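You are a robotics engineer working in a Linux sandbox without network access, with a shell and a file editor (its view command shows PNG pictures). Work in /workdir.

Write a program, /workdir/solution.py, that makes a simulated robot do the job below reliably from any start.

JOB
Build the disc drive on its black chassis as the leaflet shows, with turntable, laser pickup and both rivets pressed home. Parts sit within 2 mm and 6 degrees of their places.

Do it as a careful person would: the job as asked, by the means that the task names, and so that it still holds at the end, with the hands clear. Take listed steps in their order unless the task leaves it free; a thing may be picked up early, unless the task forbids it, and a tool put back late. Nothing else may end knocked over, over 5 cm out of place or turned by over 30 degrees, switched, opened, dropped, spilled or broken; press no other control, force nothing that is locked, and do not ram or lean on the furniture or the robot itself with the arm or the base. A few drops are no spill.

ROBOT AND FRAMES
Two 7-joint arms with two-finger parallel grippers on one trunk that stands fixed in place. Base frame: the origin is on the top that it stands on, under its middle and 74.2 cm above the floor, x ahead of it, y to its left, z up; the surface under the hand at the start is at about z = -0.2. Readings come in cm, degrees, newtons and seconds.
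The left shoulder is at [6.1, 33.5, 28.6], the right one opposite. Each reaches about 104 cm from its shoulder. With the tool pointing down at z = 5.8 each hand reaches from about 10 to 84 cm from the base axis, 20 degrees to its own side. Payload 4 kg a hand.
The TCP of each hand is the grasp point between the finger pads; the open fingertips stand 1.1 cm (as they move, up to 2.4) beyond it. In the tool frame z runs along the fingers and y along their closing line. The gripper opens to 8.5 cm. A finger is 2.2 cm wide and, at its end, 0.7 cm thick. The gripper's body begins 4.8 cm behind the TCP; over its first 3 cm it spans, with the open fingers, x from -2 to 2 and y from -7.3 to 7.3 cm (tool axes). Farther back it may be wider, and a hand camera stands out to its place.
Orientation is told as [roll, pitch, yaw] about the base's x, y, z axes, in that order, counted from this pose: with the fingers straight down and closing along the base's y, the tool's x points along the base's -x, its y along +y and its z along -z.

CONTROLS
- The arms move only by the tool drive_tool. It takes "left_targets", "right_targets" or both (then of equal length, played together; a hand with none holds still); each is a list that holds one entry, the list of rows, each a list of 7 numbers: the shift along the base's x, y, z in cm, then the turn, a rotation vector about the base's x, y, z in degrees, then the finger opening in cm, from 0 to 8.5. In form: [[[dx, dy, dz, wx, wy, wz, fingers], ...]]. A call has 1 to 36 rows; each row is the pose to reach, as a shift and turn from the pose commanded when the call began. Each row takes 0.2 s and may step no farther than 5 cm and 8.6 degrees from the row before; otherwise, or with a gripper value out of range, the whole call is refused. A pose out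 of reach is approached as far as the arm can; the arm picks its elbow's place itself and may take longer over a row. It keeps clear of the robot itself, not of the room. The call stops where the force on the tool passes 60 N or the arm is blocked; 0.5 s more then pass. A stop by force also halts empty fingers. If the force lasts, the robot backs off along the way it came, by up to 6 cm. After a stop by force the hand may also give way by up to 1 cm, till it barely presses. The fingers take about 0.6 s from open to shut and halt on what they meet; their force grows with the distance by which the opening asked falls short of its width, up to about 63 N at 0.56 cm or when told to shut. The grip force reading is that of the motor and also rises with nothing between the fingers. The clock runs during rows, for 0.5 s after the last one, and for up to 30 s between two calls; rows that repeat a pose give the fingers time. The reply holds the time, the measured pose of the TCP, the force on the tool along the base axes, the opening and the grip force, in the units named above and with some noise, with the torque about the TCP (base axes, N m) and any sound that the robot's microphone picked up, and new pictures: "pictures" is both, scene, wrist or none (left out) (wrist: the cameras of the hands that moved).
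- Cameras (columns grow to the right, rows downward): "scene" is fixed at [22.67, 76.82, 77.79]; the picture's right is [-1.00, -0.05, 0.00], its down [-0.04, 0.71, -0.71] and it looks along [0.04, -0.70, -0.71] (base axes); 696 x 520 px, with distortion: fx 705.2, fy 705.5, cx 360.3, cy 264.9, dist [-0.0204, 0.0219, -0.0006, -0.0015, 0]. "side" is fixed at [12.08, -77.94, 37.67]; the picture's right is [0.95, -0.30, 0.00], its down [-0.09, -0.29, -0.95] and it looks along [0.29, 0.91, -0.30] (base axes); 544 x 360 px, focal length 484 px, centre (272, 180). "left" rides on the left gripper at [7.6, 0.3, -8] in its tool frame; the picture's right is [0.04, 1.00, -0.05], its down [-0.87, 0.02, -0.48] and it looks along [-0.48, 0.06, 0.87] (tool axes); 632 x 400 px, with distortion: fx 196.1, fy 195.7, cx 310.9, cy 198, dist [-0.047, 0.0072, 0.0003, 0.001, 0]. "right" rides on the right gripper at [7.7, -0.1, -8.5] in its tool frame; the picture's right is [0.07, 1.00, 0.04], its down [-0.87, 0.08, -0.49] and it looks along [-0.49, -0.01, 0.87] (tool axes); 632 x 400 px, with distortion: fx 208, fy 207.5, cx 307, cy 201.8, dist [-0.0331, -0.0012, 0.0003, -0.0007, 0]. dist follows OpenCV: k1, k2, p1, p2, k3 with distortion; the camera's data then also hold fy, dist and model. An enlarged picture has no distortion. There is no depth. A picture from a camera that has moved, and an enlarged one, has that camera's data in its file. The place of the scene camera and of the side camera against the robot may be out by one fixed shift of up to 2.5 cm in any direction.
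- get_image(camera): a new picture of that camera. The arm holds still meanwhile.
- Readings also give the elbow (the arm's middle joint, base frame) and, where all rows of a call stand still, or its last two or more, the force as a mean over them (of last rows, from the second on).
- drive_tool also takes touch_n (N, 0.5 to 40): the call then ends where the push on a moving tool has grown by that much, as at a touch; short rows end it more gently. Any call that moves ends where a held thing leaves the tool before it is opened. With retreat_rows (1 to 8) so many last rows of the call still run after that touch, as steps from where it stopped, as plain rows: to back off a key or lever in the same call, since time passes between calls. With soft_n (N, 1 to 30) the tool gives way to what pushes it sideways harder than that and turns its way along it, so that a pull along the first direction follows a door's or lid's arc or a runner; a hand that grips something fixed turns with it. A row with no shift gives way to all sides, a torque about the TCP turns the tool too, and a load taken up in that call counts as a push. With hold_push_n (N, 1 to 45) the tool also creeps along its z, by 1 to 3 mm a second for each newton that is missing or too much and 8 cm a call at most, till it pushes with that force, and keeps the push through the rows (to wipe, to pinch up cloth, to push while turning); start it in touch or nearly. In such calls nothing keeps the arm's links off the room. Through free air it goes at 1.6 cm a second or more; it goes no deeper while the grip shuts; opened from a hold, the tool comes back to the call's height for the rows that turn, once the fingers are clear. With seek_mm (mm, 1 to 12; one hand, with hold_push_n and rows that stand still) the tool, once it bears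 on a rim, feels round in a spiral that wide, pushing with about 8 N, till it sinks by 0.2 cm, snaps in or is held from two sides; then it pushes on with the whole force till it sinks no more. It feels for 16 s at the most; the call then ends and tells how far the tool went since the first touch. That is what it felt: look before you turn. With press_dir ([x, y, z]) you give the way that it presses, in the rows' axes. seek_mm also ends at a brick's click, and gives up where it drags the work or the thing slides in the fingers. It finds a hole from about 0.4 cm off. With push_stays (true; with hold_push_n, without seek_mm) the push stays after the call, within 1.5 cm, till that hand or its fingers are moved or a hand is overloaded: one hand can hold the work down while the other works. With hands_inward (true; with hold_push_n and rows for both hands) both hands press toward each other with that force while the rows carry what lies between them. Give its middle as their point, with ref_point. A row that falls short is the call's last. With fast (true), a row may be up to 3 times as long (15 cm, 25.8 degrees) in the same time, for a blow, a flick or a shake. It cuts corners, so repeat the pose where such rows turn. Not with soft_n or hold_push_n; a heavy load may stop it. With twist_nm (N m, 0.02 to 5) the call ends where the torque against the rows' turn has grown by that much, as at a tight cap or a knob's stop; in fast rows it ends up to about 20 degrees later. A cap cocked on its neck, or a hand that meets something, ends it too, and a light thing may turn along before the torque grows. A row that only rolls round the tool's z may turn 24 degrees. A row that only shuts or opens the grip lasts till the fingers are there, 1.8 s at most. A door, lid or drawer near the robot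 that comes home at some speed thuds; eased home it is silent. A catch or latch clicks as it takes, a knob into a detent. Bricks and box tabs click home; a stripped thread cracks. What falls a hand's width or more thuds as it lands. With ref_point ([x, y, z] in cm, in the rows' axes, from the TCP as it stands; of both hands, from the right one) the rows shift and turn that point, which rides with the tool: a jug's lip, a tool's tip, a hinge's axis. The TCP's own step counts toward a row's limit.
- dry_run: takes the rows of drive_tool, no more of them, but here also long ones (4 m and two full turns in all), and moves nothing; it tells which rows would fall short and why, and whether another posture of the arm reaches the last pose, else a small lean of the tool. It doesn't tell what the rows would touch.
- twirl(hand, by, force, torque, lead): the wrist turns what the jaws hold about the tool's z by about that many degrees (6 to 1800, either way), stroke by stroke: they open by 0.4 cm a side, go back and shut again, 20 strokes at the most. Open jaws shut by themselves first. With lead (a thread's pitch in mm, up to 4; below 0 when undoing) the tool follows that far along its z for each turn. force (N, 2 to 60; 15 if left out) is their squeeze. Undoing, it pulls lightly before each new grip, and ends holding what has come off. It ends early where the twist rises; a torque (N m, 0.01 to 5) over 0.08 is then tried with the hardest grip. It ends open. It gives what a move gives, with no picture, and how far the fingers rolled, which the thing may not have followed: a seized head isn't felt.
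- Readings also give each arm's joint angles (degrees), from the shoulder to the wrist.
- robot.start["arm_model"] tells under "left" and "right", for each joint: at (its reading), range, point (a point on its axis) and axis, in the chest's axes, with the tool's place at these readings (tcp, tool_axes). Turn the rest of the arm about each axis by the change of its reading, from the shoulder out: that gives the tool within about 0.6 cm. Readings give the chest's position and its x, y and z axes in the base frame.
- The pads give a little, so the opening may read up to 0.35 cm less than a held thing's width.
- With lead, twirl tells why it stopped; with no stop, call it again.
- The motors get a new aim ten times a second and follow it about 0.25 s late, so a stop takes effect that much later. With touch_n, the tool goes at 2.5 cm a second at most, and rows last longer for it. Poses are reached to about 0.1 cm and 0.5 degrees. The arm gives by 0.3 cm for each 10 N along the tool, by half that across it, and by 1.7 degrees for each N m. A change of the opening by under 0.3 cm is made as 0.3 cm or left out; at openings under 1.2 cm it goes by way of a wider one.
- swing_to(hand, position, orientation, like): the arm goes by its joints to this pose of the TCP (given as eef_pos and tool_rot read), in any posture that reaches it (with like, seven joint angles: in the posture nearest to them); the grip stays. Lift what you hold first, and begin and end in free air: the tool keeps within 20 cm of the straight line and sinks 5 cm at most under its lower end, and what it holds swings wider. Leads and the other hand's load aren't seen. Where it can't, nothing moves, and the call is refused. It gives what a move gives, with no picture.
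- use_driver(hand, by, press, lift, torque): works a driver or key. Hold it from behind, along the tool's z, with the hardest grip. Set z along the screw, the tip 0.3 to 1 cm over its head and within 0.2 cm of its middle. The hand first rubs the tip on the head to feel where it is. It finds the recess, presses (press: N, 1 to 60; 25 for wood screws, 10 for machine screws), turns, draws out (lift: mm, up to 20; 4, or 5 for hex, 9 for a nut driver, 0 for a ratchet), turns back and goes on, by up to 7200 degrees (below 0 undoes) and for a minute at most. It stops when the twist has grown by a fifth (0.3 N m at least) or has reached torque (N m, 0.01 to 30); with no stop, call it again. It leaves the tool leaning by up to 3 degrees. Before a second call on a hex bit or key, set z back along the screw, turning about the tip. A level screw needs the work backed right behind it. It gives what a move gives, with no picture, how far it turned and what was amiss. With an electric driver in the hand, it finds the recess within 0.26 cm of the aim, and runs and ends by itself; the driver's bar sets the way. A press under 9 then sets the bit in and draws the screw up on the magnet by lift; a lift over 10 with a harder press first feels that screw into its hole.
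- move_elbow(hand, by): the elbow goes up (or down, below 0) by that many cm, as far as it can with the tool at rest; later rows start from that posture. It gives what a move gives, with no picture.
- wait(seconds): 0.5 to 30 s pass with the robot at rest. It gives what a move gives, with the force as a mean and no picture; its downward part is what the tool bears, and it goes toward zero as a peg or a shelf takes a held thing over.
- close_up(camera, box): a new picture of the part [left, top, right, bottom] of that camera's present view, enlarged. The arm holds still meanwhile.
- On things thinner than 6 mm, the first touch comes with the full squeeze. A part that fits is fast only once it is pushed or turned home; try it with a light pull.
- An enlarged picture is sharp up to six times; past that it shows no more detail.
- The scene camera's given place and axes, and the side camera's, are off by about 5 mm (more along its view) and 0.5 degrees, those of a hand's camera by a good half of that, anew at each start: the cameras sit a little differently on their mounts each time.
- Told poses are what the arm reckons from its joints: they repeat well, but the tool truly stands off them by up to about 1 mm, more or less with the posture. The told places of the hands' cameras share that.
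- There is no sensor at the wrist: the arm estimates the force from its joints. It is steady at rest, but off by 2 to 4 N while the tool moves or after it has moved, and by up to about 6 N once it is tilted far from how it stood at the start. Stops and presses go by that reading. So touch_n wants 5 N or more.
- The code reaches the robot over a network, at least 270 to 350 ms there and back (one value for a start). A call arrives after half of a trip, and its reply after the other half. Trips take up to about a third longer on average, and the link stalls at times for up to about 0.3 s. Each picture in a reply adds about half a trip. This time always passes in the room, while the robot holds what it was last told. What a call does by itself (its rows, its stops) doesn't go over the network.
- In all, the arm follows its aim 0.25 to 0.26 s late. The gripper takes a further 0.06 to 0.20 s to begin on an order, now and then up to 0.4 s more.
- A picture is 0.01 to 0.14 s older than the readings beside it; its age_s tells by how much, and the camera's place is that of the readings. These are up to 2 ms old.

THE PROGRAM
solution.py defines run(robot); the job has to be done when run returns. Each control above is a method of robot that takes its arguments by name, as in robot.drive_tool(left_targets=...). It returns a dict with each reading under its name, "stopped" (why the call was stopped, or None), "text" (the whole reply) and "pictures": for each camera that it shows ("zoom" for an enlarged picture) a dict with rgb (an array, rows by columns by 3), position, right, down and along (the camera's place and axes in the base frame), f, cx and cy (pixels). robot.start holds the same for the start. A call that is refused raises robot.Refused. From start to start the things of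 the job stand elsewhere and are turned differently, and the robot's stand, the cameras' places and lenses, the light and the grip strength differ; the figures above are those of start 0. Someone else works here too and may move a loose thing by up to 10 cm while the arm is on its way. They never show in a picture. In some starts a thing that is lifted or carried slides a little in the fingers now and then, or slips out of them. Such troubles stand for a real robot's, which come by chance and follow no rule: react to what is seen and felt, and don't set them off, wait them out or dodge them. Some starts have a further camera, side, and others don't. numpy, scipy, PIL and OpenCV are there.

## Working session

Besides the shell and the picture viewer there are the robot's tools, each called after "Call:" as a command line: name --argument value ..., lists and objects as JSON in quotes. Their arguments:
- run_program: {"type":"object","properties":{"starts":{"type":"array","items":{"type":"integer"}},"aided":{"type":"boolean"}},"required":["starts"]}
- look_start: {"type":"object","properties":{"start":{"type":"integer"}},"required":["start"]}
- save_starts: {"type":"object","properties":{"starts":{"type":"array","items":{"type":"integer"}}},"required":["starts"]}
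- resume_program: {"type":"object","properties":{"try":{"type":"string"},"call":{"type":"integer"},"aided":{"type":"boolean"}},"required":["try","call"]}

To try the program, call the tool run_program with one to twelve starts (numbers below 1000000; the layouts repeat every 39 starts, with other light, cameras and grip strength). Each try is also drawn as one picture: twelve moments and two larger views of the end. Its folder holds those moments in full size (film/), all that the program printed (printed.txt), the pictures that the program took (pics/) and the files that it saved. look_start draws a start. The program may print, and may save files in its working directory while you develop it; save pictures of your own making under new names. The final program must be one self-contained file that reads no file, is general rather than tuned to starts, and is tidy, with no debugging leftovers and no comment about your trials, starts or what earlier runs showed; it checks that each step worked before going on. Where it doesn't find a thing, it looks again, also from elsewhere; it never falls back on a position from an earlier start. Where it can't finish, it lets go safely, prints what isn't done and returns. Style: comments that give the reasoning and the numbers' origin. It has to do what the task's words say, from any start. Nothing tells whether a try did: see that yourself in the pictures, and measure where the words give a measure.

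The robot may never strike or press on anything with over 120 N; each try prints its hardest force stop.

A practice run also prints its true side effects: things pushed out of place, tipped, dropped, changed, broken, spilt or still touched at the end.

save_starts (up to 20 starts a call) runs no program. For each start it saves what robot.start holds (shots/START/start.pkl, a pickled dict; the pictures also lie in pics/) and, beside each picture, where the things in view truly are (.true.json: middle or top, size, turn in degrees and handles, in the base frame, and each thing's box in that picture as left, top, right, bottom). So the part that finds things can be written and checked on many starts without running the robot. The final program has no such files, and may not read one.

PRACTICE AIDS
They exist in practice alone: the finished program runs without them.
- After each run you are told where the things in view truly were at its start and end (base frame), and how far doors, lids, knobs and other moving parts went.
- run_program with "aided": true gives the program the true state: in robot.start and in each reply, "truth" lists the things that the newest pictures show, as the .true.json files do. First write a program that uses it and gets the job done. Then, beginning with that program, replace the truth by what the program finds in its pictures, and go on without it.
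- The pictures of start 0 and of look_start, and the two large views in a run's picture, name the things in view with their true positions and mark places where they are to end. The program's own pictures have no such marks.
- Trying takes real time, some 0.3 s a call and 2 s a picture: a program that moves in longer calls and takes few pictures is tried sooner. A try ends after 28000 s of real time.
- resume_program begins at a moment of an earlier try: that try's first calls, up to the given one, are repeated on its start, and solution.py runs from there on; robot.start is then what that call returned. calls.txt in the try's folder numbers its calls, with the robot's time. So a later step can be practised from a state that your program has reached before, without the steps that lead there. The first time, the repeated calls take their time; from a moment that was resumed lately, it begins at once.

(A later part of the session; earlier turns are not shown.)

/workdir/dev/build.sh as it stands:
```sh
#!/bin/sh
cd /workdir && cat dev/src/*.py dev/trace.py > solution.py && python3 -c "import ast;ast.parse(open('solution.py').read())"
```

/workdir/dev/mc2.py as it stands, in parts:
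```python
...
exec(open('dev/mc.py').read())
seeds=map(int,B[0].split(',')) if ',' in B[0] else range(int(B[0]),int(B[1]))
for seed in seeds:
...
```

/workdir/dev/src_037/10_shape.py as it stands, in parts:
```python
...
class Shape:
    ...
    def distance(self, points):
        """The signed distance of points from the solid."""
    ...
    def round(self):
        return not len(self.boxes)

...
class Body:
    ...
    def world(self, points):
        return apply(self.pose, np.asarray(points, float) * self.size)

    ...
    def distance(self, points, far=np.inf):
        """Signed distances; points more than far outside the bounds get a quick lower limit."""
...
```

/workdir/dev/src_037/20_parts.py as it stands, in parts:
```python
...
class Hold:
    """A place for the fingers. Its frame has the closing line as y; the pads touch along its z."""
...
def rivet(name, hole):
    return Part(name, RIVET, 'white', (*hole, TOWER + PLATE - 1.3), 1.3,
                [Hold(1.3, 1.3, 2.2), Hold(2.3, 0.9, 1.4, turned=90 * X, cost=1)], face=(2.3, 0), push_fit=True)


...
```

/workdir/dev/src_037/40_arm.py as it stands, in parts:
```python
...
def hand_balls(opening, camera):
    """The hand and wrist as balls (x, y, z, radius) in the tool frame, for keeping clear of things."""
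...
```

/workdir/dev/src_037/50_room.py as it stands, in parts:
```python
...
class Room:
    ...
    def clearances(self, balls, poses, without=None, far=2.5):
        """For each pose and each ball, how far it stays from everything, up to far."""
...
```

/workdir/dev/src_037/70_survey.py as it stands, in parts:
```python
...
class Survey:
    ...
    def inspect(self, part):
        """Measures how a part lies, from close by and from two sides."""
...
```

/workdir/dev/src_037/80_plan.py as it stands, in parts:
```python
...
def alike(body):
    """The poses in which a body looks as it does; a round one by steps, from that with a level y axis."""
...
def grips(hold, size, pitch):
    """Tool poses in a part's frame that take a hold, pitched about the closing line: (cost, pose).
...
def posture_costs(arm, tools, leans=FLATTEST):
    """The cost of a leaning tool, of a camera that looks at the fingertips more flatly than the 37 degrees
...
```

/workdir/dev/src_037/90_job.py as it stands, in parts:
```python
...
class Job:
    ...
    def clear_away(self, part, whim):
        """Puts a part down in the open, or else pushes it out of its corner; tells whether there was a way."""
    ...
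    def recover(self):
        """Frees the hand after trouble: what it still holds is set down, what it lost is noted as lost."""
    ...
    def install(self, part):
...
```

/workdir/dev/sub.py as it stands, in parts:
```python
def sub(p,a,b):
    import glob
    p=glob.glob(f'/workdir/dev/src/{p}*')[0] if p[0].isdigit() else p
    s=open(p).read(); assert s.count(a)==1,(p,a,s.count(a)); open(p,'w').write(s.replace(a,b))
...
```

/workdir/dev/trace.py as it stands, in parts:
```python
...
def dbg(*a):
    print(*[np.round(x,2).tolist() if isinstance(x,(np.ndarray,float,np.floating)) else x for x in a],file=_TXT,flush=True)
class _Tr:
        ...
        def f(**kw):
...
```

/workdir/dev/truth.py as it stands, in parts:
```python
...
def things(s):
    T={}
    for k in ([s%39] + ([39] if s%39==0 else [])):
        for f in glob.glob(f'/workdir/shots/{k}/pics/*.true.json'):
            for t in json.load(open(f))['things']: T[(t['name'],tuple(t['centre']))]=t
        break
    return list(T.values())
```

```bash
cd /workdir && cat > /tmp/b.py <<'E'
import sys; sys.argv=['x','6,6']
exec(open('dev/mc2.py').read().replace("split(',')","split(',')[:1]"))
print(b.middle,b.lowest-room.table,ch.size,board.distance(b.world(b.shape.points)).min())
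for arm in room.arms:
  for pitch in (0,15,30):
    fam=grips(part.holds[0],b.size,pitch); L=alike(b)
    for c,g in sorted(fam,key=lambda f:f[0])[:60:20]:
        t=L@g; pc=posture_costs(arm,t); cl=room.clearances(hand_balls(b.size*2.8+.5,arm.mount),t,part).min(1)
        print(arm.side,pitch,round(c,1),(pc<99).sum(),(cl>.06).sum(),((pc<99)&(cl>.06)).sum())
E
OMP_NUM_THREADS=1 python /tmp/b.py
```

```text
6 L17 turntable at [ 11.5 -15.8] base [ 16. -21.] gap 2.2 t0 CLEAR t0 NONE axis [0. 0. 1.] 10s
[ 16.49 -21.4    0.05] 0.0 1.049107142857143 0.0
right 0 2.2 0 0 0
right 0 2.5 0 0 0
right 0 2.7 0 0 0
right 15 2.2 0 0 0
right 15 2.5 0 0 0
right 15 2.7 0 0 0
right 30 2.2 0 0 0
right 30 2.5 0 0 0
right 30 2.7 0 0 0
left 0 2.2 22 0 0
left 0 2.5 22 0 0
left 0 2.7 22 0 0
left 15 2.2 20 0 0
left 15 2.5 21 0 0
left 15 2.7 20 0 0
left 30 2.2 18 0 0
left 30 2.5 18 0 0
left 30 2.7 18 0 0
```

```bash
cd /workdir && cat > /tmp/e.py <<'E'
exec(open('dev/sub.py').read())
sub('20',"""                [Hold(1.3, 1.3, 2.2), Hold(2.3, 0.9, 1.4, turned=90 * X, cost=1)], face=(2.3, 0), push_fit=True)""",
"""                [Hold(1.3, 1.3, 2.2), Hold(2.3, 0.9, 1.4, turned=90 * X, cost=1), Hold(0.6, 0.15, 1.2, cost=8)],
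                face=(2.3, 0), push_fit=True)""")
E
python /tmp/e.py; export OMP_NUM_THREADS=1; python dev/mc2.py 96,96 & python dev/plantest.py rivet 10 29 6 34; wait; cat dev/src/00_head.py
```

```text
96 L32 rear rivet at [ 11.8 -16.8] base [ 22. -40.] gap 3.2 t90 Sr(90 c20 w0.6) t90 OK c22 20s
10 [ 37.2 -14.7] rive r c20 l12/78 s5 | rive Sl Sl l c22 l12/78 s4 30s
96 L32 rear rivet at [ 11.8 -16.8] base [ 22. -40.] gap 3.2 t90 Sr(90 c20 w0.6) t90 OK c22 20s
29 [ 35.8 -15.5] rive r c20 l12/78 s4 | rive Sl l c21 l12/78 s3 23s
6 [ 35.3 -15.5] rive r c22 l12/78 s4 | rive Sr l c24 l12/78 s3 29s
34 [ 36.2 -24.9] rive r c23 l12/78 s3 | rive l c26 l12/78 s2 7s
"""Builds the disc drive on its chassis.

Every thing is known as a small solid model. Its pose is measured by fitting the model's edges to
enlarged pictures from the hand cameras, and the same models keep the hands clear of the room.
Lengths are in cm, angles in degrees, forces in N. Poses are 4 x 4 matrices in the base frame.
"""
import collections
import colorsys
import functools
import itertools

import cv2
import numpy as np
from scipy.optimize import least_squares
from scipy.spatial.transform import Rotation

X, Y, Z = np.eye(3)


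# ------------------------------------------------------------------------------------------------
# Poses
# ------------------------------------------------------------------------------------------------

def unit(v):
    return v / np.maximum(np.linalg.norm(v, axis=-1, keepdims=True), 1e-12)


def norm(v):
    return np.sqrt(np.einsum('...i,...i', v, v))


def shift(v):
    T = np.eye(4)
    T[:3, 3] = v
    return T


def turn(v):
    """The turn by a rotation vector in degrees."""
    T = np.eye(4)
    T[:3, :3] = cv2.Rodrigues(np.radians(np.asarray(v, float)))[0]
    return T


def turn_of(T):
    return Rotation.from_matrix(T[..., :3, :3]).as_rotvec(degrees=True)


def moved(T, by=(0, 0, 0), turned=(0, 0, 0)):
    """T shifted, and turned about its own origin, along the base axes."""
    out = turn(turned) @ T
    out[:3, 3] = T[:3, 3] + by
    return out


def change(A, B):
    """The shift and turn that take pose A to pose B, as six numbers."""
    return np.r_[B[:3, 3] - A[:3, 3], turn_of(B @ inv(A))]


def inv(T):
    return np.linalg.inv(T)


def apply(T, points):
    return np.asarray(points, float) @ T[:3, :3].T + T[:3, 3]


def angle(a, b):
    return np.degrees(np.arccos(np.clip((unit(a) * unit(b)).sum(-1), -1, 1)))


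def wrap(degrees):
    return (degrees + 180) % 360 - 180


def heading(v):
    return np.degrees(np.arctan2(v[..., 1], v[..., 0]))


def swing(a, b):
    """The shortest turn that takes direction a to direction b, as a rotation vector."""
    return unit(np.cross(a, b)) * angle(a, b)[..., None]


def circle(n):
    a = 2 * np.pi * np.arange(n) / n
    return np.c_[np.cos(a), np.sin(a)]
```

```bash
cd /workdir && cat > dev/x_grip.py <<'E'
def experiment(job, part):
    room=job.room
    job.chassis=room.things['chassis']
    job.recover()
    holds=part.holds; part.holds=holds[2:]
    for whim in 0,2:
        try:
            job.survey.inspect(part); job.clear_away(part,whim)
        except Trouble as t: dbg('TROUBLE',t); job.recover()
    part.holds=holds
    job.install(part)
E
OMP_NUM_THREADS=1 python dev/resume.py dev/x_grip.py 033_start229:456
```

```text
(no output)
```

Call:
resume_program --try "033_start229" --call 456

```text
start 229: the program ran to its end; ended at 1071 s after 136 calls; force stops 0; side effects: none; picture: runs/038_start229/film.png
truly, at the start (base frame, cm): rubber damper middle [25.0, 5.1, -0.2], turned 82.0 degrees; rubber damper middle [17.1, -1.1, -0.2], turned -101.0 degrees; rubber damper middle [16.1, 4.0, -0.2], turned 130.0 degrees; rubber damper middle [38.0, 5.6, -0.2], turned -172.0 degrees; motor frame middle [45.0, -42.6, 0.8], turned -24.0 degrees; large gear middle [46.2, 3.7, 0.9], turned -74.0 degrees; double gear middle [47.6, -9.4, 1.1], turned -115.0 degrees; belt pulley middle [23.4, -12.7, 1.0], turned 97.0 degrees; clamp bridge middle [27.2, -46.6, 0.5], turned 166.0 degrees; disc clamper middle [35.8, -0.2, 0.9], turned -91.0 degrees; laser pickup middle [24.2, -34.8, 0.6], turned 175.0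 degrees; disc turntable middle [35.5, -52.5, 0.6], turned -110.0 degrees; push rivet middle [31.4, -10.7, 0.6], turned 77.0 degrees; push rivet middle [29.5, -7.1, 0.6], turned 64.0 degrees; disc drive leaflet middle [62.0, -22.3, 12.0], turned -84.0 degrees; drive chassis middle [36.2, -24.9, 2.9], turned -84.0 degrees
truly, at the end (base frame, cm): rubber damper middle [34.0, -23.3, 1.8], turned 64.0 degrees; rubber damper middle [34.9, -32.3, 1.8], turned -161.0 degrees; rubber damper middle [38.9, -32.0, 1.8], turned -39.0 degrees; motor frame middle [36.5, -27.6, 3.4], turned -84.0 degrees; large gear middle [32.3, -19.2, 2.1], turned -74.0 degrees; belt pulley middle [37.9, -18.6, 3.0], turned 107.0 degrees; clamp bridge middle [36.2, -24.9, 5.8], turned -84.0 degrees; disc clamper middle [36.2, -24.9, 5.9], turned -157.0 degrees; laser pickup middle [36.6, -29.2, 4.1], turned -84.0 degrees; disc turntable middle [36.2, -24.9, 4.1], turned -89.0 degrees; push rivet middle [41.3, -24.4, 5.5], turned 91.0 degrees; push rivet middle [31.1, -25.4, 5.5], turned 54.0 degrees; drive chassis middle [36.2, -24.9, 2.9], turned -84.0 degrees; teal job board middle [35.2, -25.0, 0.3], turned -84.0 degrees; disc drive leaflet middle [62.0, -22.3, 12.0], turned -84.0 degrees; green signal lead middle [34.3, -71.1, -0.7]
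Trying again: the front rivet didn't stay in its seat.
```

```bash
cd /workdir && dev/lg 038_start229 | grep -a "^plan\|^gripped\|^in hand\|TROUBLE\|^lies\|^catch\|^raised\|^behold\|^pressed\|snap\|^asked" | cut -c1-110; cat runs/038*/printed.txt; sh dev/build.sh; cat dev/src/30_vision.py
```

```text
plan False 15.41 left 0.95 0 0
gripped 0.59 0.56 7.2
in hand 0.77 0.9 65.62 [0.01 -0.01 0.01 0.01 0.01 0.06]
in hand 0.77 0.9 65.7 [0.01 -0.01 0.01 0.25 0.15 0.1]
plan False 18.67 left 5.7 6 0
gripped 0.59 0.56 7.2
in hand 0.76 0.91 62.56 [0.01 -0.02 0.02 0 0 0.03]
in hand 0.77 0.92 64.79 [0.02 -0.03 0.04 0.09 0.06 0.02]
lies [32.49 -6.62 0.43] 88.88 0.91
plan True 18.65 left 10.88 78 0.36
gripped 1.28 1.29 7.2
in hand 0.54 0.65 16.14 [-0.02 0.06 -0.05 0.04 0.02 -0.19]
in hand 0.54 0.64 15.78 [-0.04 0.08 -0.03 1.03 0.62 -0.12]
in hand 0.51 0.65 12.56 [0 0 0 0 -0.01 0]
in hand 0.52 0.67 14.74 [0 0 -0.02 0 0 0]
in hand 0.52 0.66 14.01 [0.04 -0.01 -0.06 -0.16 -0.33 0]
in hand 0.54 0.63 13.46 [0 0 0 0 0 0]
in hand 0.54 0.63 13.47 [0 0 0 0 0 0]
in hand 0.55 0.66 17.67 [0.02 0.01 -0.05 0.51 0.5 0]
asked 0.77 8.0
asked 0.44 8.5
in hand 0.09 0.02 -26.13 [0 0 0 0 0 0]
in hand 0.48 0.83 16.3 [0 0 0.42 0 0 0]
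catch 0.13 0.89 0.36
raised 0.09 1.02 0.12
raised 0.07 1.13 0.17
behold 0.15 0.01 -15.19 [0 0 0.59 -0.47 -2.81 0.01]
behold 0.07 0.01 -47.55 [0 0 -0.05 0.28 0.84 -0.01]
behold 0.13 0.18 -35.33 [0 0 -0.35 4.49 -8.86 -0.06]
TROUBLE the front rivet didn't stay in its seat
lies [32.71 -25.27 6.36] 96.9 6.71
plan True 32.58 left 18.9 78.05 0.72
gripped 1.28 1.29 7.5
in hand 0.32 0.4 -8.98 [0.06 0.01 0.02 0 -0.05 0.04]
in hand 0.41 0.45 0.76 [-0.17 0.01 -0.04 -0.11 5.61 -0.07]
in hand 0.49 0.6 12.64 [0 0 0 0 0 0]
in hand 0.49 0.62 13.08 [0 0 0.01 0 0 0]
in hand 0.65 0.65 29.72 [-0.15 -0.27 0.08 -10.97 5.81 0.01]
in hand 0.35 0.4 -7.31 [0 0 0 0.01 0 0]
in hand 0.44 0.67 9.4 [0 0 0.04 0 0 0]
in hand 0.65 0.68 30.82 [-0.17 -0.35 0.19 -14.49 6.91 -0.04]
in hand 0.66 0.65 32.67 [0 0 0 0 0 0]
in hand 0.66 0.66 32.83 [0 0 0 0 0 0]
in hand 0.66 0.7 33.06 [-0.06 -0.07 -0.07 -0.24 0.86 -0.02]
in hand 0.6 0.64 25.2 [0 0 0 0 0 0]
in hand 0.6 0.64 25.06 [0 0 0 0 0 0]
in hand 0.61 0.68 28.58 [-0.04 -0.06 -0.12 -0.21 0.38 0]
asked 0.83 8.6
asked 0.74 10.6
asked 0.57 10.7
in hand 0.18 0.1 -30.15 [0 0 0 0 0 0]
in hand 0.57 0.56 20.6 [0 0 0.19 0 0 0]
catch 0.05 0.87 0.13
raised 0.03 1.14 0.03
behold 0.58 0.76 18.29 [0 0 0.87 1.35 -0.41 0]
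  #133 1067/488s l drive 4 {'hold_push_n': 32 'press_dir': [-0.11376683875848778 0.2638672274806968 -0.9578262
pressed [-0.08 0.15 0.19 -1.31 -0.59 0.06] 32
behold 0.64 0.92 45.96 [0 0.01 -0.02 -1.36 -0.6 0]
Trying again: the front rivet didn't stay in its seat.


# ------------------------------------------------------------------------------------------------
# Pictures, and fitting models to them
# ------------------------------------------------------------------------------------------------

FINE = 30       # pixels to the cm beyond which faint edges drown in the grain
COARSE = 7.5    # pixels to the cm at which a gear's teeth, 0.27 apart, merge into a round edge


class Picture:
    """A picture without distortion, with the camera's pose and the things that may block its view."""

    def __init__(self, rgb, camera, f, centre, blockers=(), valid=1):
        self.rgb, self.camera, self.f, self.centre = rgb, camera, f, np.array(centre, float)
        self.blockers = list(blockers)
        self.valid = np.pad(np.ones(np.subtract(rgb.shape[:2], 4), np.uint8), 2) * valid

    @property
    def eye(self):
        return self.camera[:3, 3]

    def project(self, points):
        p = (points - self.eye) @ self.camera[:3, :3]
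        return self.f * p[..., :2] / np.maximum(p[..., 2:], 0.1) + self.centre

    def rays(self, pixels):
        p = (np.asarray(pixels, float) - self.centre) / self.f
        return p @ self.camera[:3, :2].T + self.camera[:3, 2]

    def on_plane(self, pixels, point, normal=Z):
        rays = self.rays(pixels)
        return self.eye + rays * np.asarray((point - self.eye) @ normal / (rays @ normal))[..., None]

    def pixels_per_cm(self, point):
        return self.f / max((point - self.eye) @ self.camera[:3, 2], 1.0)

    def contains(self, pixels):
        column, row = np.clip(np.rint(pixels).astype(int), 0, np.array(self.valid.shape[::-1]) - 1).T
        return self.valid[row, column] > 0

    def colour(self, pixels):
        """The median colour of these pixels."""
        column, row = np.clip(np.rint(pixels).astype(int), 0, np.array(self.valid.shape[::-1]) - 1).T
        return np.median(self.rgb[row, column], 0)

    def facing(self, point, radius, per_cm, normal=None):
        """The surroundings of a point at per_cm pixels to the cm, as if the camera had been turned to
        look squarely at a plane with this normal, or else straight at the point."""
        normal = unit(self.eye - point) if normal is None else normal
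        camera = moved(self.camera, turned=swing(self.camera[:3, 2], -normal))
        p, half = apply(inv(camera), point), int(radius * per_cm)
        f, centre = per_cm * p[2], half - per_cm * p[:2]
        warp = lens_matrix(f, centre) @ (inv(camera) @ self.camera)[:3, :3] @ inv(lens_matrix(self.f, self.centre))
        # Warping at a multiple of the size and averaging down keeps fine patterns from turning into noise.
        k = int(np.ceil(self.pixels_per_cm(point) / per_cm - 0.2)) or 1
        size = np.array([2 * half + 1] * 2)
        rgb = cv2.warpPerspective(self.rgb, lens_matrix(k, [(k - 1) / 2] * 2) @ warp, k * size,
                                  flags=cv2.INTER_CUBIC, borderMode=cv2.BORDER_REPLICATE)
        valid = cv2.warpPerspective(self.valid, warp, size, flags=cv2.INTER_NEAREST)
        return Picture(cv2.resize(rgb, size, interpolation=cv2.INTER_AREA), camera, f, centre, self.blockers, valid)

    def tensor(self):
        """For each pixel the squared colour gradient, and its direction as a doubled angle.

        The doubled angle makes dark-to-light and light-to-dark edges alike: with glare a grey part
        can be either against its ground. The unit is the weakest gradient that counts as an edge.
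        """
        image = cv2.GaussianBlur(16 * np.sqrt(self.rgb.astype(np.float32) + 10), (0, 0), 0.8)
        gx = cv2.Scharr(image, cv2.CV_32F, 1, 0, scale=1 / 32)
        gy = cv2.Scharr(image, cv2.CV_32F, 0, 1, scale=1 / 32)
        xx, yy, xy = (np.einsum('ijk,ijk->ij', a, b) * self.valid for a, b in ((gx, gx), (gy, gy), (gx, gy)))
        grain = np.percentile((xx + yy)[self.valid > 0][::7], 30) if self.valid.any() else 0
        return np.dstack([xx + yy, xx - yy, 2 * xy]) / np.float32(2.0 + 5 * min(grain, 4.0))

    def overlap(self, a, b):
        """Whether the balls round two bodies overlap in the picture."""
        sights = a.middle - self.eye, b.middle - self.eye
        return norm(unit(sights[0]) - unit(sights[1])) < a.radius / norm(sights[0]) + b.radius / norm(sights[1])

    def inset(self, body, pixels):
        """How many pixels deep these pixels lie inside the body's silhouette, drawn 160 steps wide."""
        pieces = [self.project(body.world(corners)) for corners in body.shape.pieces]
        low = np.concatenate(pieces).min(0)
        k = 160 / (np.concatenate(pieces) - low).max()
        mask = np.zeros((166, 166), np.uint8)
        for corners in pieces:
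            cv2.fillConvexPoly(mask, cv2.convexHull(np.rint((corners - low) * k + 3).astype(np.int32)), 1)
        column, row = np.clip(np.rint((pixels - low) * k + 3), 0, 165).astype(int).T
        return (cv2.distanceTransform(mask, cv2.DIST_L2, 3)[row, column] - 2.5) / k

    def outline(self, body):
        """The body's edges as this picture should show them: points, their pixels and normals, and
        which of them lie on the silhouette. Edges too close together to be told apart count once."""
        eye = body.local(self.eye)
        points, tangents = body.shape.edges(eye)
        per_cm = self.pixels_per_cm(body.middle)
        if body.shape.toothed and per_cm > 1.3 * COARSE:    # only the hub has smooth edges
            hub = norm(points[:, :2]) < body.shape.cones[-1, 2] + 0.01
            points, tangents = points[hub], tangents[hub]
        world = body.world(points)
        pixels = self.project(world)
        inset = self.inset(body, pixels)
        keep = np.flatnonzero(self.contains(pixels) & ((inset <= 0) | (inset > 2)))
        keep = keep[~body.shape.hides(points[keep], eye)]
        for other in self.blockers:
            if self.overlap(body, other):
                keep = keep[~other.hides(world[keep], self.eye, grow=-0.08)]
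        keep = keep[np.argsort(inset[keep])]
        cells = pixels[keep] // max(body.shape.spacing * per_cm, 1.5)
        keep = keep[np.unique(cells @ (1, 9999), return_index=True)[1]]
        along = unit(self.project(world[keep] + 0.01 * tangents[keep] @ body.pose[:3, :3].T) - pixels[keep])
        return world[keep], pixels[keep], np.c_[-along[:, 1], along[:, 0]], inset[keep] <= 0

    def edges_across(self, pixels, normals, reach):
        """Edges met along each normal: their offsets in pixels and their strengths from 0 to 1."""
        steps = np.arange(-reach - 1, reach + 2, dtype=np.float32)
        where = (pixels[:, None] + steps[:, None] * normals[:, None]).astype(np.float32)
        t = cv2.remap(self.tensor, where, None, cv2.INTER_CUBIC)
        cos2, sin2 = doubled(normals).T
        aligned = t[..., 1] * cos2[:, None] + t[..., 2] * sin2[:, None]
        slope = np.sqrt(np.maximum(t[..., 0] + aligned, 0))
        a, b, c = slope[:, :-2], slope[:, 1:-1], slope[:, 2:]
        strength = np.clip(aligned / (abs(t[..., 0]) + 1), 0, 1)[:, 1:-1] ** 2 * ((b > a) & (b >= c))
        return steps[1:-1] + np.clip((c - a) / (2 * np.maximum(2 * b - a - c, 1e-6)), -0.5, 0.5), strength


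def lens_matrix(f, centre):
    return np.array([[f, 0, centre[0]], [0, f, centre[1]], [0, 0, 1.0]])


def doubled(normals):
    return np.c_[normals[:, 0] ** 2 - normals[:, 1] ** 2, 2 * normals[:, 0] * normals[:, 1]]


def stakes(outer):
    """What an edge point loses if it isn't seen; it wins 1 if it is. Inner edges often don't show."""
    return np.where(outer, 1.2, 0.3)


def slide(picture, body, reach, normal=Z):
    """Slides a body by up to reach in a plane, to where its edges score best: (score, body)."""
    _, pixels, normals, outer = picture.outline(body)
    if len(pixels) < 12:
        return -np.inf, body
    r = int(reach * picture.pixels_per_cm(body.middle)) + 1
    pixels = np.rint(pixels).astype(int)
    low, high = pixels.min(0), pixels.max(0) + 1
    template = np.zeros((*(high - low)[::-1], 2), np.float32)
    template[pixels[:, 1] - low[1], pixels[:, 0] - low[0]] = doubled(normals) * (1 + stakes(outer))[:, None]
    t = cv2.copyMakeBorder(picture.tensor, r, r, r, r, cv2.BORDER_CONSTANT)[low[1]:high[1] + 2 * r, low[0]:high[0] + 2 * r]
    _, best, _, where = cv2.minMaxLoc(cv2.matchTemplate(t[..., 1:] / (t[..., :1] + 4), template, cv2.TM_CCORR))
    middle = body.middle
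    to = picture.on_plane(picture.project(middle) + where - r, middle, normal)
    # A rough pose misses many edges by a pixel or two, so it stakes only half.
    return best - stakes(outer).sum() / 2, body.at(moved(body.pose, to - middle))


class Fit:
    """A body laid over pictures. match is the share of its edges that they show, rim the share of its
    silhouette; score also grows with how much of the pictures it explains."""

    def __init__(self, body, shown=np.zeros(0), outer=np.zeros(0, bool)):
        self.body = body
        self.match = shown.sum() / max(len(shown), 1)
        self.rim = shown[outer].sum() / max(outer.sum(), 1)
        self.score = (shown - (1 - shown) * stakes(outer)).sum()


def fit(pictures, body, freedom, reach=0.25, expected=None, axes=np.eye(3)):
    """Refines a body's pose till its edges lie on those of the pictures.

    freedom gives the standard deviations of the shift and turn from the expected pose, along axes.
    Each edge point looks for its edge within a distance that shrinks from reach to about a pixel.
    """
    expected = body.pose if expected is None else expected
    root = np.kron(np.eye(2), axes) / np.asarray(freedom, float)
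    prior = root @ root.T
    if body.shape.toothed:
        pictures = pictures + [picture.facing(body.middle, body.radius + 2, COARSE) for picture in pictures]
    for reaches in ((reach, 0.7 * reach, 0.5 * reach), (0.35 * reach, 0.25 * reach, 0.18 * reach), (0.12 * reach, 0, 0)):
        views, outers = [], []
        for picture in pictures:
            world, pixels, normals, outer = picture.outline(body)
            if len(world) < 12:
                continue
            outers.append(outer)
            per_cm = picture.pixels_per_cm(body.middle)
            # How far each edge point moves along its normal, in pixels, per cm and per degree.
            depth = (world - picture.eye) @ picture.camera[:3, 2]
            lean = ((pixels - picture.centre) * normals).sum(1)
            slope = np.c_[picture.f * normals, -lean] @ picture.camera[:3, :3].T / depth[:, None]
            jacobian = np.c_[slope, np.radians(np.cross(world - body.pose[:3, 3], slope))]
            views.append((per_cm, jacobian, *picture.edges_across(pixels, normals, int(2 * reaches[0] * per_cm) + 3)))
        if not views:
            return Fit(body)
        step, drift = np.zeros(6), change(expected, body.pose)
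        for r in reaches:
            information, pull, shown = np.zeros((6, 6)), np.zeros(6), []
            for per_cm, jacobian, offsets, strength in views:
                width = max(r * per_cm, 0.015 * per_cm, 1.0)
                weights = strength * np.exp(-0.5 * ((offsets - (jacobian @ step)[:, None]) / width) ** 2)
                best = (np.arange(len(weights)), weights.argmax(1))
                shown.append(weights[best])
                # Neighbouring points share their errors, so a picture counts as 40 readings at most.
                w = weights[best] * min(1.0, 40 / len(weights)) / (0.5 * width) ** 2
                information += (jacobian.T * w) @ jacobian
                pull += (jacobian.T * w) @ offsets[best]
            step = np.linalg.solve(information + prior, pull - prior @ drift)
        body = body.at(moved(body.pose, step[:3], step[3:]))
    return Fit(body, np.concatenate(shown), np.concatenate(outers))


def passes_for(rgb, colour):
    hue, saturation, _ = colorsys.rgb_to_hsv(*rgb)
    middle, stray, palest, deepest = COLOURS[colour]
    return abs(wrap(360 * hue - middle)) <= stray and palest <= saturation <= deepest


def spots(picture, radius):
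    """Patches of about this radius (in pixels) that differ from what lies round them.

    The contrast is the second weakest of twelve directions, so edges and cables don't count, while
    a rivet's head does in spite of its shank.
    """
    image = cv2.GaussianBlur(np.sqrt(picture.rgb.astype(np.float32) + 10), (0, 0), radius / 3)
    steps = np.array([image - cv2.warpAffine(image, np.c_[np.eye(2), way], image.shape[1::-1],
                                             borderMode=cv2.BORDER_REPLICATE) for way in 1.7 * radius * circle(12)])
    contrast = np.sort((steps * unit(steps.mean(0))).sum(3), 0)[1]
    peaks = (contrast > 1.0) & (contrast == cv2.dilate(contrast, np.ones((2 * int(radius) + 1,) * 2, np.uint8)))
    return list(np.argwhere(peaks)[:, ::-1])


def attitudes(shape, any_way):
    """Turns that cover the ways a shape may lie, closely enough for fit() to take over.
    Unless any_way is set, a flat part is taken to lie face up, or tilted over an edge at most."""
    if shape.round:
        rings = [(0, 1), (25, 6), (55, 10), (90, 18), (120, 12), (155, 6), (180, 1)]
        rings = rings[:4 if shape.twofold else 7 if any_way or shape is RIVET else 2]
        return [turn(360 * i / n * Z) @ turn(tilt * Y) for tilt, n in rings for i in range(n)]
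    small = shape.radius < 3
    faces = [0 * X, 180 * X] + [90 * X, -90 * X, 90 * Y, -90 * Y] * small
    return [turn(yaw * Z) @ turn(face) for face in faces[:None if any_way else 1]
            for yaw in range(0, 180 if shape.twofold else 360, 15 if small else 5)]


def best_of(fits):
    return max(fits, key=lambda found: found.score)


def refit(picture, expected, freedom, rises, axes=np.eye(3)):
    """The best Fit of a body near its expected pose, looked for at each of these heights above it."""
    rough = [fit([picture], expected.at(moved(expected.pose, rise * Z)), freedom, reach, expected.pose, axes).body
             for rise in rises for reach in (0.2, 0.45)]
    return best_of(fit([picture], body, freedom, 0.12, expected.pose, axes) for body in rough)


def home_in(pictures, body, freedom):
    return fit(pictures, fit(pictures, body, freedom, 0.4).body, freedom, 0.2)


def triangulate(first, second, body, freedom):
    """The Fit to two pictures of a body whose distance the first left in doubt. Told poses are out by
    up to 0.1 cm, so the second camera is shifted till the two lines of sight meet."""
    sight = unit(body.middle - first.eye)
    seen = best_of(home_in([second], body.at(moved(body.pose, farther * sight)), freedom) for farther in (0, -0.9, 0.9)).body
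    other = unit(seen.middle - second.eye)
    across = unit(np.cross(sight, other))
    farther, nearer, gap = np.linalg.lstsq(np.c_[sight, other, across], seen.middle - body.middle, rcond=0.02)[0]
    second.camera = moved(second.camera, -np.clip(gap, -0.25, 0.25) * across)
    return best_of(fit([first, second], guess.at(moved(guess.pose, body.middle + farther * sight - guess.middle)), freedom, 0.2)
                   for guess in (body, seen, body.levelled()))


def recognise(picture, shape, size, foot, reach, any_way=False):
    """The best Fit of a shape that lies within reach of foot, a point on the ground."""
    span = size * shape.radius
    view = picture.facing(foot, reach + span + 1, np.clip(19 / span, 6, 14), Z)
    tries = []
    for attitude in attitudes(shape, any_way):
        body = Body(shape, attitude, size)
        middle = picture.on_plane(picture.project(foot), foot + (body.middle[2] - body.lowest) * Z)
        tries.append(slide(view, body.at(moved(attitude, middle - body.middle)), reach))
    tries.sort(key=lambda entry: -entry[0])
    freedom = (1, 1, 0.35, 15, 15, 15) if span < 4 else (1, 1, 0.3, 3, 3, 5)
    best = best_of(fit([picture], body, freedom, 0.3) for _, body in tries[:6 if any_way else 3])
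    return fit([picture], best.body, freedom, 0.15)


def locate(picture, guess, reach, per_cm, normal=Z):
    """Fits a body whose turn is about known, but whose place may be off by reach in any direction."""
    view = picture.facing(guess.middle, guess.radius + reach, per_cm, normal)
    sight = unit(picture.eye - guess.middle)
    tries = sorted((slide(view, guess.at(moved(guess.pose, nearer * sight)), reach, normal)
                    for nearer in np.linspace(-reach, reach, 9)), key=lambda entry: -entry[0])
    best = best_of(fit([picture], body, (1, 1, 1, 0.3, 0.3, 1), 2.2 / per_cm) for _, body in tries[:2])
    return fit([picture], best.body, (1, 1, 1, 1, 1, 1), 1.1 / per_cm)
```

```bash
cd /workdir && ls dev dev/src && cat dev/build.sh && wc -l dev/src/*.py && grep -n "dbg\|show(" dev/src/*.py
```

```text
dev:
build.sh
cal.pkl
cal.py
ch.pkl
chz.py
crop.py
det.py
detsum.py
holefit.py
holes.pkl
holes.py
holeview.py
ins
joints.py
kin0.py
lg
lib.py
logmont.py
mc.py
mc2.py
mont.py
near.py
parshapes.py
pics.py
plantest.py
presses.py
resume.py
riv
riv2
rivaim.py
rv.pkl
rv.py
rvc.py
rvf.py
rvv.py
seg
shapefit.py
span
src
src_018
src_019b
src_031
src_032
src_033
src_037
sub.py
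sum.py
t.py
t2.py
trace.py
truth.py
x1.py
x2.py
x_fd.py
x_grip.py
x_ins.py
x_jam.py
x_look.py
x_tru.py
x_unl.py
xlib.py

dev/src:
00_head.py
10_shape.py
20_parts.py
30_vision.py
40_arm.py
50_room.py
60_setup.py
70_survey.py
80_plan.py
90_job.py
#!/bin/sh
cd /workdir && cat dev/src/*.py dev/trace.py > solution.py && python3 -c "import ast;ast.parse(open('solution.py').read())"
    88 dev/src/00_head.py
   181 dev/src/10_shape.py
   158 dev/src/20_parts.py
   298 dev/src/30_vision.py
   262 dev/src/40_arm.py
   150 dev/src/50_room.py
   131 dev/src/60_setup.py
   204 dev/src/70_survey.py
   208 dev/src/80_plan.py
   418 dev/src/90_job.py
  2098 total
dev/src/60_setup.py:76:    dbg('calibration', misfit(x), x[7:])
dev/src/70_survey.py:95:            dbg('hint', part.name, foot)
dev/src/70_survey.py:195:            dbg('inspect', found.match, found.rim, found.score)
dev/src/70_survey.py:197:                show(picture, found.body)
dev/src/90_job.py:59:        dbg('chassis', found.match, found.score, change(self.chassis.pose, found.body.pose))
dev/src/90_job.py:60:        show(picture, found.body)
dev/src/90_job.py:70:            dbg('hole', found.match, found.score, found.body.middle - hole.middle, angle(sight, Z))
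dev/src/90_job.py:71:            show(picture, found.body)
dev/src/90_job.py:82:        [dbg('in hand', found.match, found.rim, found.score, change(arm.load.pose, found.body.pose)) for found in fits]
dev/src/90_job.py:84:        show(picture, best.body)
dev/src/90_job.py:99:            dbg('behold', found.match, found.rim, found.score, change(goal.pose, found.body.pose))
dev/src/90_job.py:100:            show(picture, found.body)
dev/src/90_job.py:125:            dbg('gripped', plan.width, arm.width, arm.grip)
dev/src/90_job.py:147:        dbg('before grip', found.match, found.rim, found.score, change(body.pose, found.body.pose))
dev/src/90_job.py:148:        show(picture, found.body)
dev/src/90_job.py:180:        dbg('nudge', arm.side, opening, change(start, end))
dev/src/90_job.py:200:            dbg('swayed', change(goal, arm.pose))
dev/src/90_job.py:202:            dbg('half', *self.off_seat(part, arm.load))
dev/src/90_job.py:212:            dbg('asked', above, arm.force[2] - unloaded)
dev/src/90_job.py:215:        dbg('down', change(goal, arm.pose), 'entry', entry, 'lift', lift)
dev/src/90_job.py:224:            dbg('load', push)
dev/src/90_job.py:234:        dbg('catch', *self.off_seat(part, arm.load))
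dev/src/90_job.py:240:            dbg('raised', *self.off_seat(part, arm.load))
dev/src/90_job.py:247:        dbg('sought', *self.off_seat(part, arm.load))
dev/src/90_job.py:296:        dbg('touched', change(tool, arm.pose))
dev/src/90_job.py:301:        dbg('pressed', change(tool, arm.pose), force)
dev/src/90_job.py:317:            dbg('plan', False, plan.cost, plan.arm.side, angle(plan.pick.pose[:3, 2], -Z), angle(plan.place.pose[:3, 2], -Z), plan.place.lift)
dev/src/90_job.py:331:            dbg('lies', body.middle, angle(body.axis, Z), body.lowest - room.table)
dev/src/90_job.py:336:                dbg('plan', True, plan.cost, plan.arm.side, angle(plan.pick.pose[:3, 2], -Z), angle(plan.place.pose[:3, 2], -Z), plan.place.lift)
dev/src/90_job.py:387:            dbg('==', part.name, failures)
dev/src/90_job.py:397:                dbg('TROUBLE', trouble)
```

```bash
cd /workdir; cat dev/trace.py | head -120
```

```text
# ---- dev tracing (not part of the final program) ----
import pickle as _pickle, time as _time
_LOG=[]; _TXT=open('log.txt','w'); _T0=_time.time()
def dbg(*a):
    print(*[np.round(x,2).tolist() if isinstance(x,(np.ndarray,float,np.floating)) else x for x in a],file=_TXT,flush=True)
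class _Tr:
    def __init__(s,r): s.r=r; s.start=r.start; s.Refused=r.Refused; s.n=0; s.clock=0
    def __getattr__(s,k):
        def f(**kw):
            try: r=getattr(s.r,k)(**kw)
            except s.Refused as e: dbg('   REFUSED',k,e); raise
            s.n+=1
            if k in('close_up','get_image'): return r
            if k=='dry_run': dbg('  #%d dry'%s.n,r['text'][:300]); return r
            h=kw.get('hand') or ('left' if 'left_targets' in kw else 'right'); rows=kw.get(h+'_targets',[[[]]])[0]; s.clock=r['clock']
            ex={a:b for a,b in r.items() if not a.startswith(('left','right','chest','text','clock','pictures','truth','stopped','stops so'))}
            dbg('  #%d %.0f/%.0fs'%(s.n,r['clock'],_time.time()-_T0),h[0],k[:5],len(rows),{a:b for a,b in kw.items() if 'targets' not in a and a!='hand'} or '',r[h+'_eef_pos'],r[h+'_tool_rot'],'F',r[h+'_force'],'w',r[h+'_width'],r[h+'_gripper_force'],'q',[int(v) for v in r[h+'_joint angles']],(r['stopped'] or '')[:160],ex or '')
            return r
        return f
_look=Arm.look
def _look2(self,point,radius,*a,**k):
    p=_look(self,point,radius,*a,**k)
    if p is not None:
        p.index=len(_LOG)
        _LOG.append(dict(n=self.robot.n,side=self.side,pose=self.pose,told=self.told_mount,mount=self.mount,f=p.f,centre=p.centre,png=cv2.imencode('.png',p.rgb)[1],width=self.width,point=np.array(point),tag=_TAG[0]))
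    return p
def show(p,*bodies):
    import sys
    _LOG[p.index].setdefault('px',[]).extend(p.outline(b)[1].astype(np.float16) for b in bodies); _LOG[p.index]['tag']=_TAG[0]+':'+sys._getframe(1).f_code.co_name
    _LOG[p.index].setdefault('bodies',[]).extend((b.pose,b.size) for b in bodies)
_att=Job.bring
def _att2(self,part,*a,**k): _TAG[0]=part.name; return _att(self,part,*a,**k)
Job.bring=_att2
_gr=Survey.grounded
def _gr2(self,pics,body,*a,**k):
    b=_gr(self,pics,body,*a,**k); dbg('grounded',change(body.pose,b.pose))
    for p in pics: show(p,b)
    return b
Survey.grounded=_gr2
_sc=Survey.scan
def _sc2(self,*a,**k):
    m=self.missing(); t=_time.time(); _sc(self,*a,**k); dbg('scan',a[0],a[1:],'%.0fs'%(_time.time()-t),[(p.name,self.room.things[p].middle.round(1).tolist()) for p in m if p in self.room.things])
Survey.scan=_sc2
_lo=lay_out
def lay_out(room,c): dbg('lay_out',c.pose[:3,3],heading(c.pose[:3,0]),round(c.size,4),change(room.arm.told_mount,room.arm.mount),room.arm.gains); _lo(room,c)
_fl=find_leaflet
def find_leaflet(room): _fl(room); b=room.things['leaflet']; dbg('leaflet',b.shape is LEAFLET_BULK,room.things['chassis'].local(b.pose[:3,3]),b.size)
_TAG=['']
Arm.look=_look2
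_run=run
def run(robot):
    try: _run(_Tr(robot))
    finally: _pickle.dump(_LOG,open('log.pkl','wb'))
```

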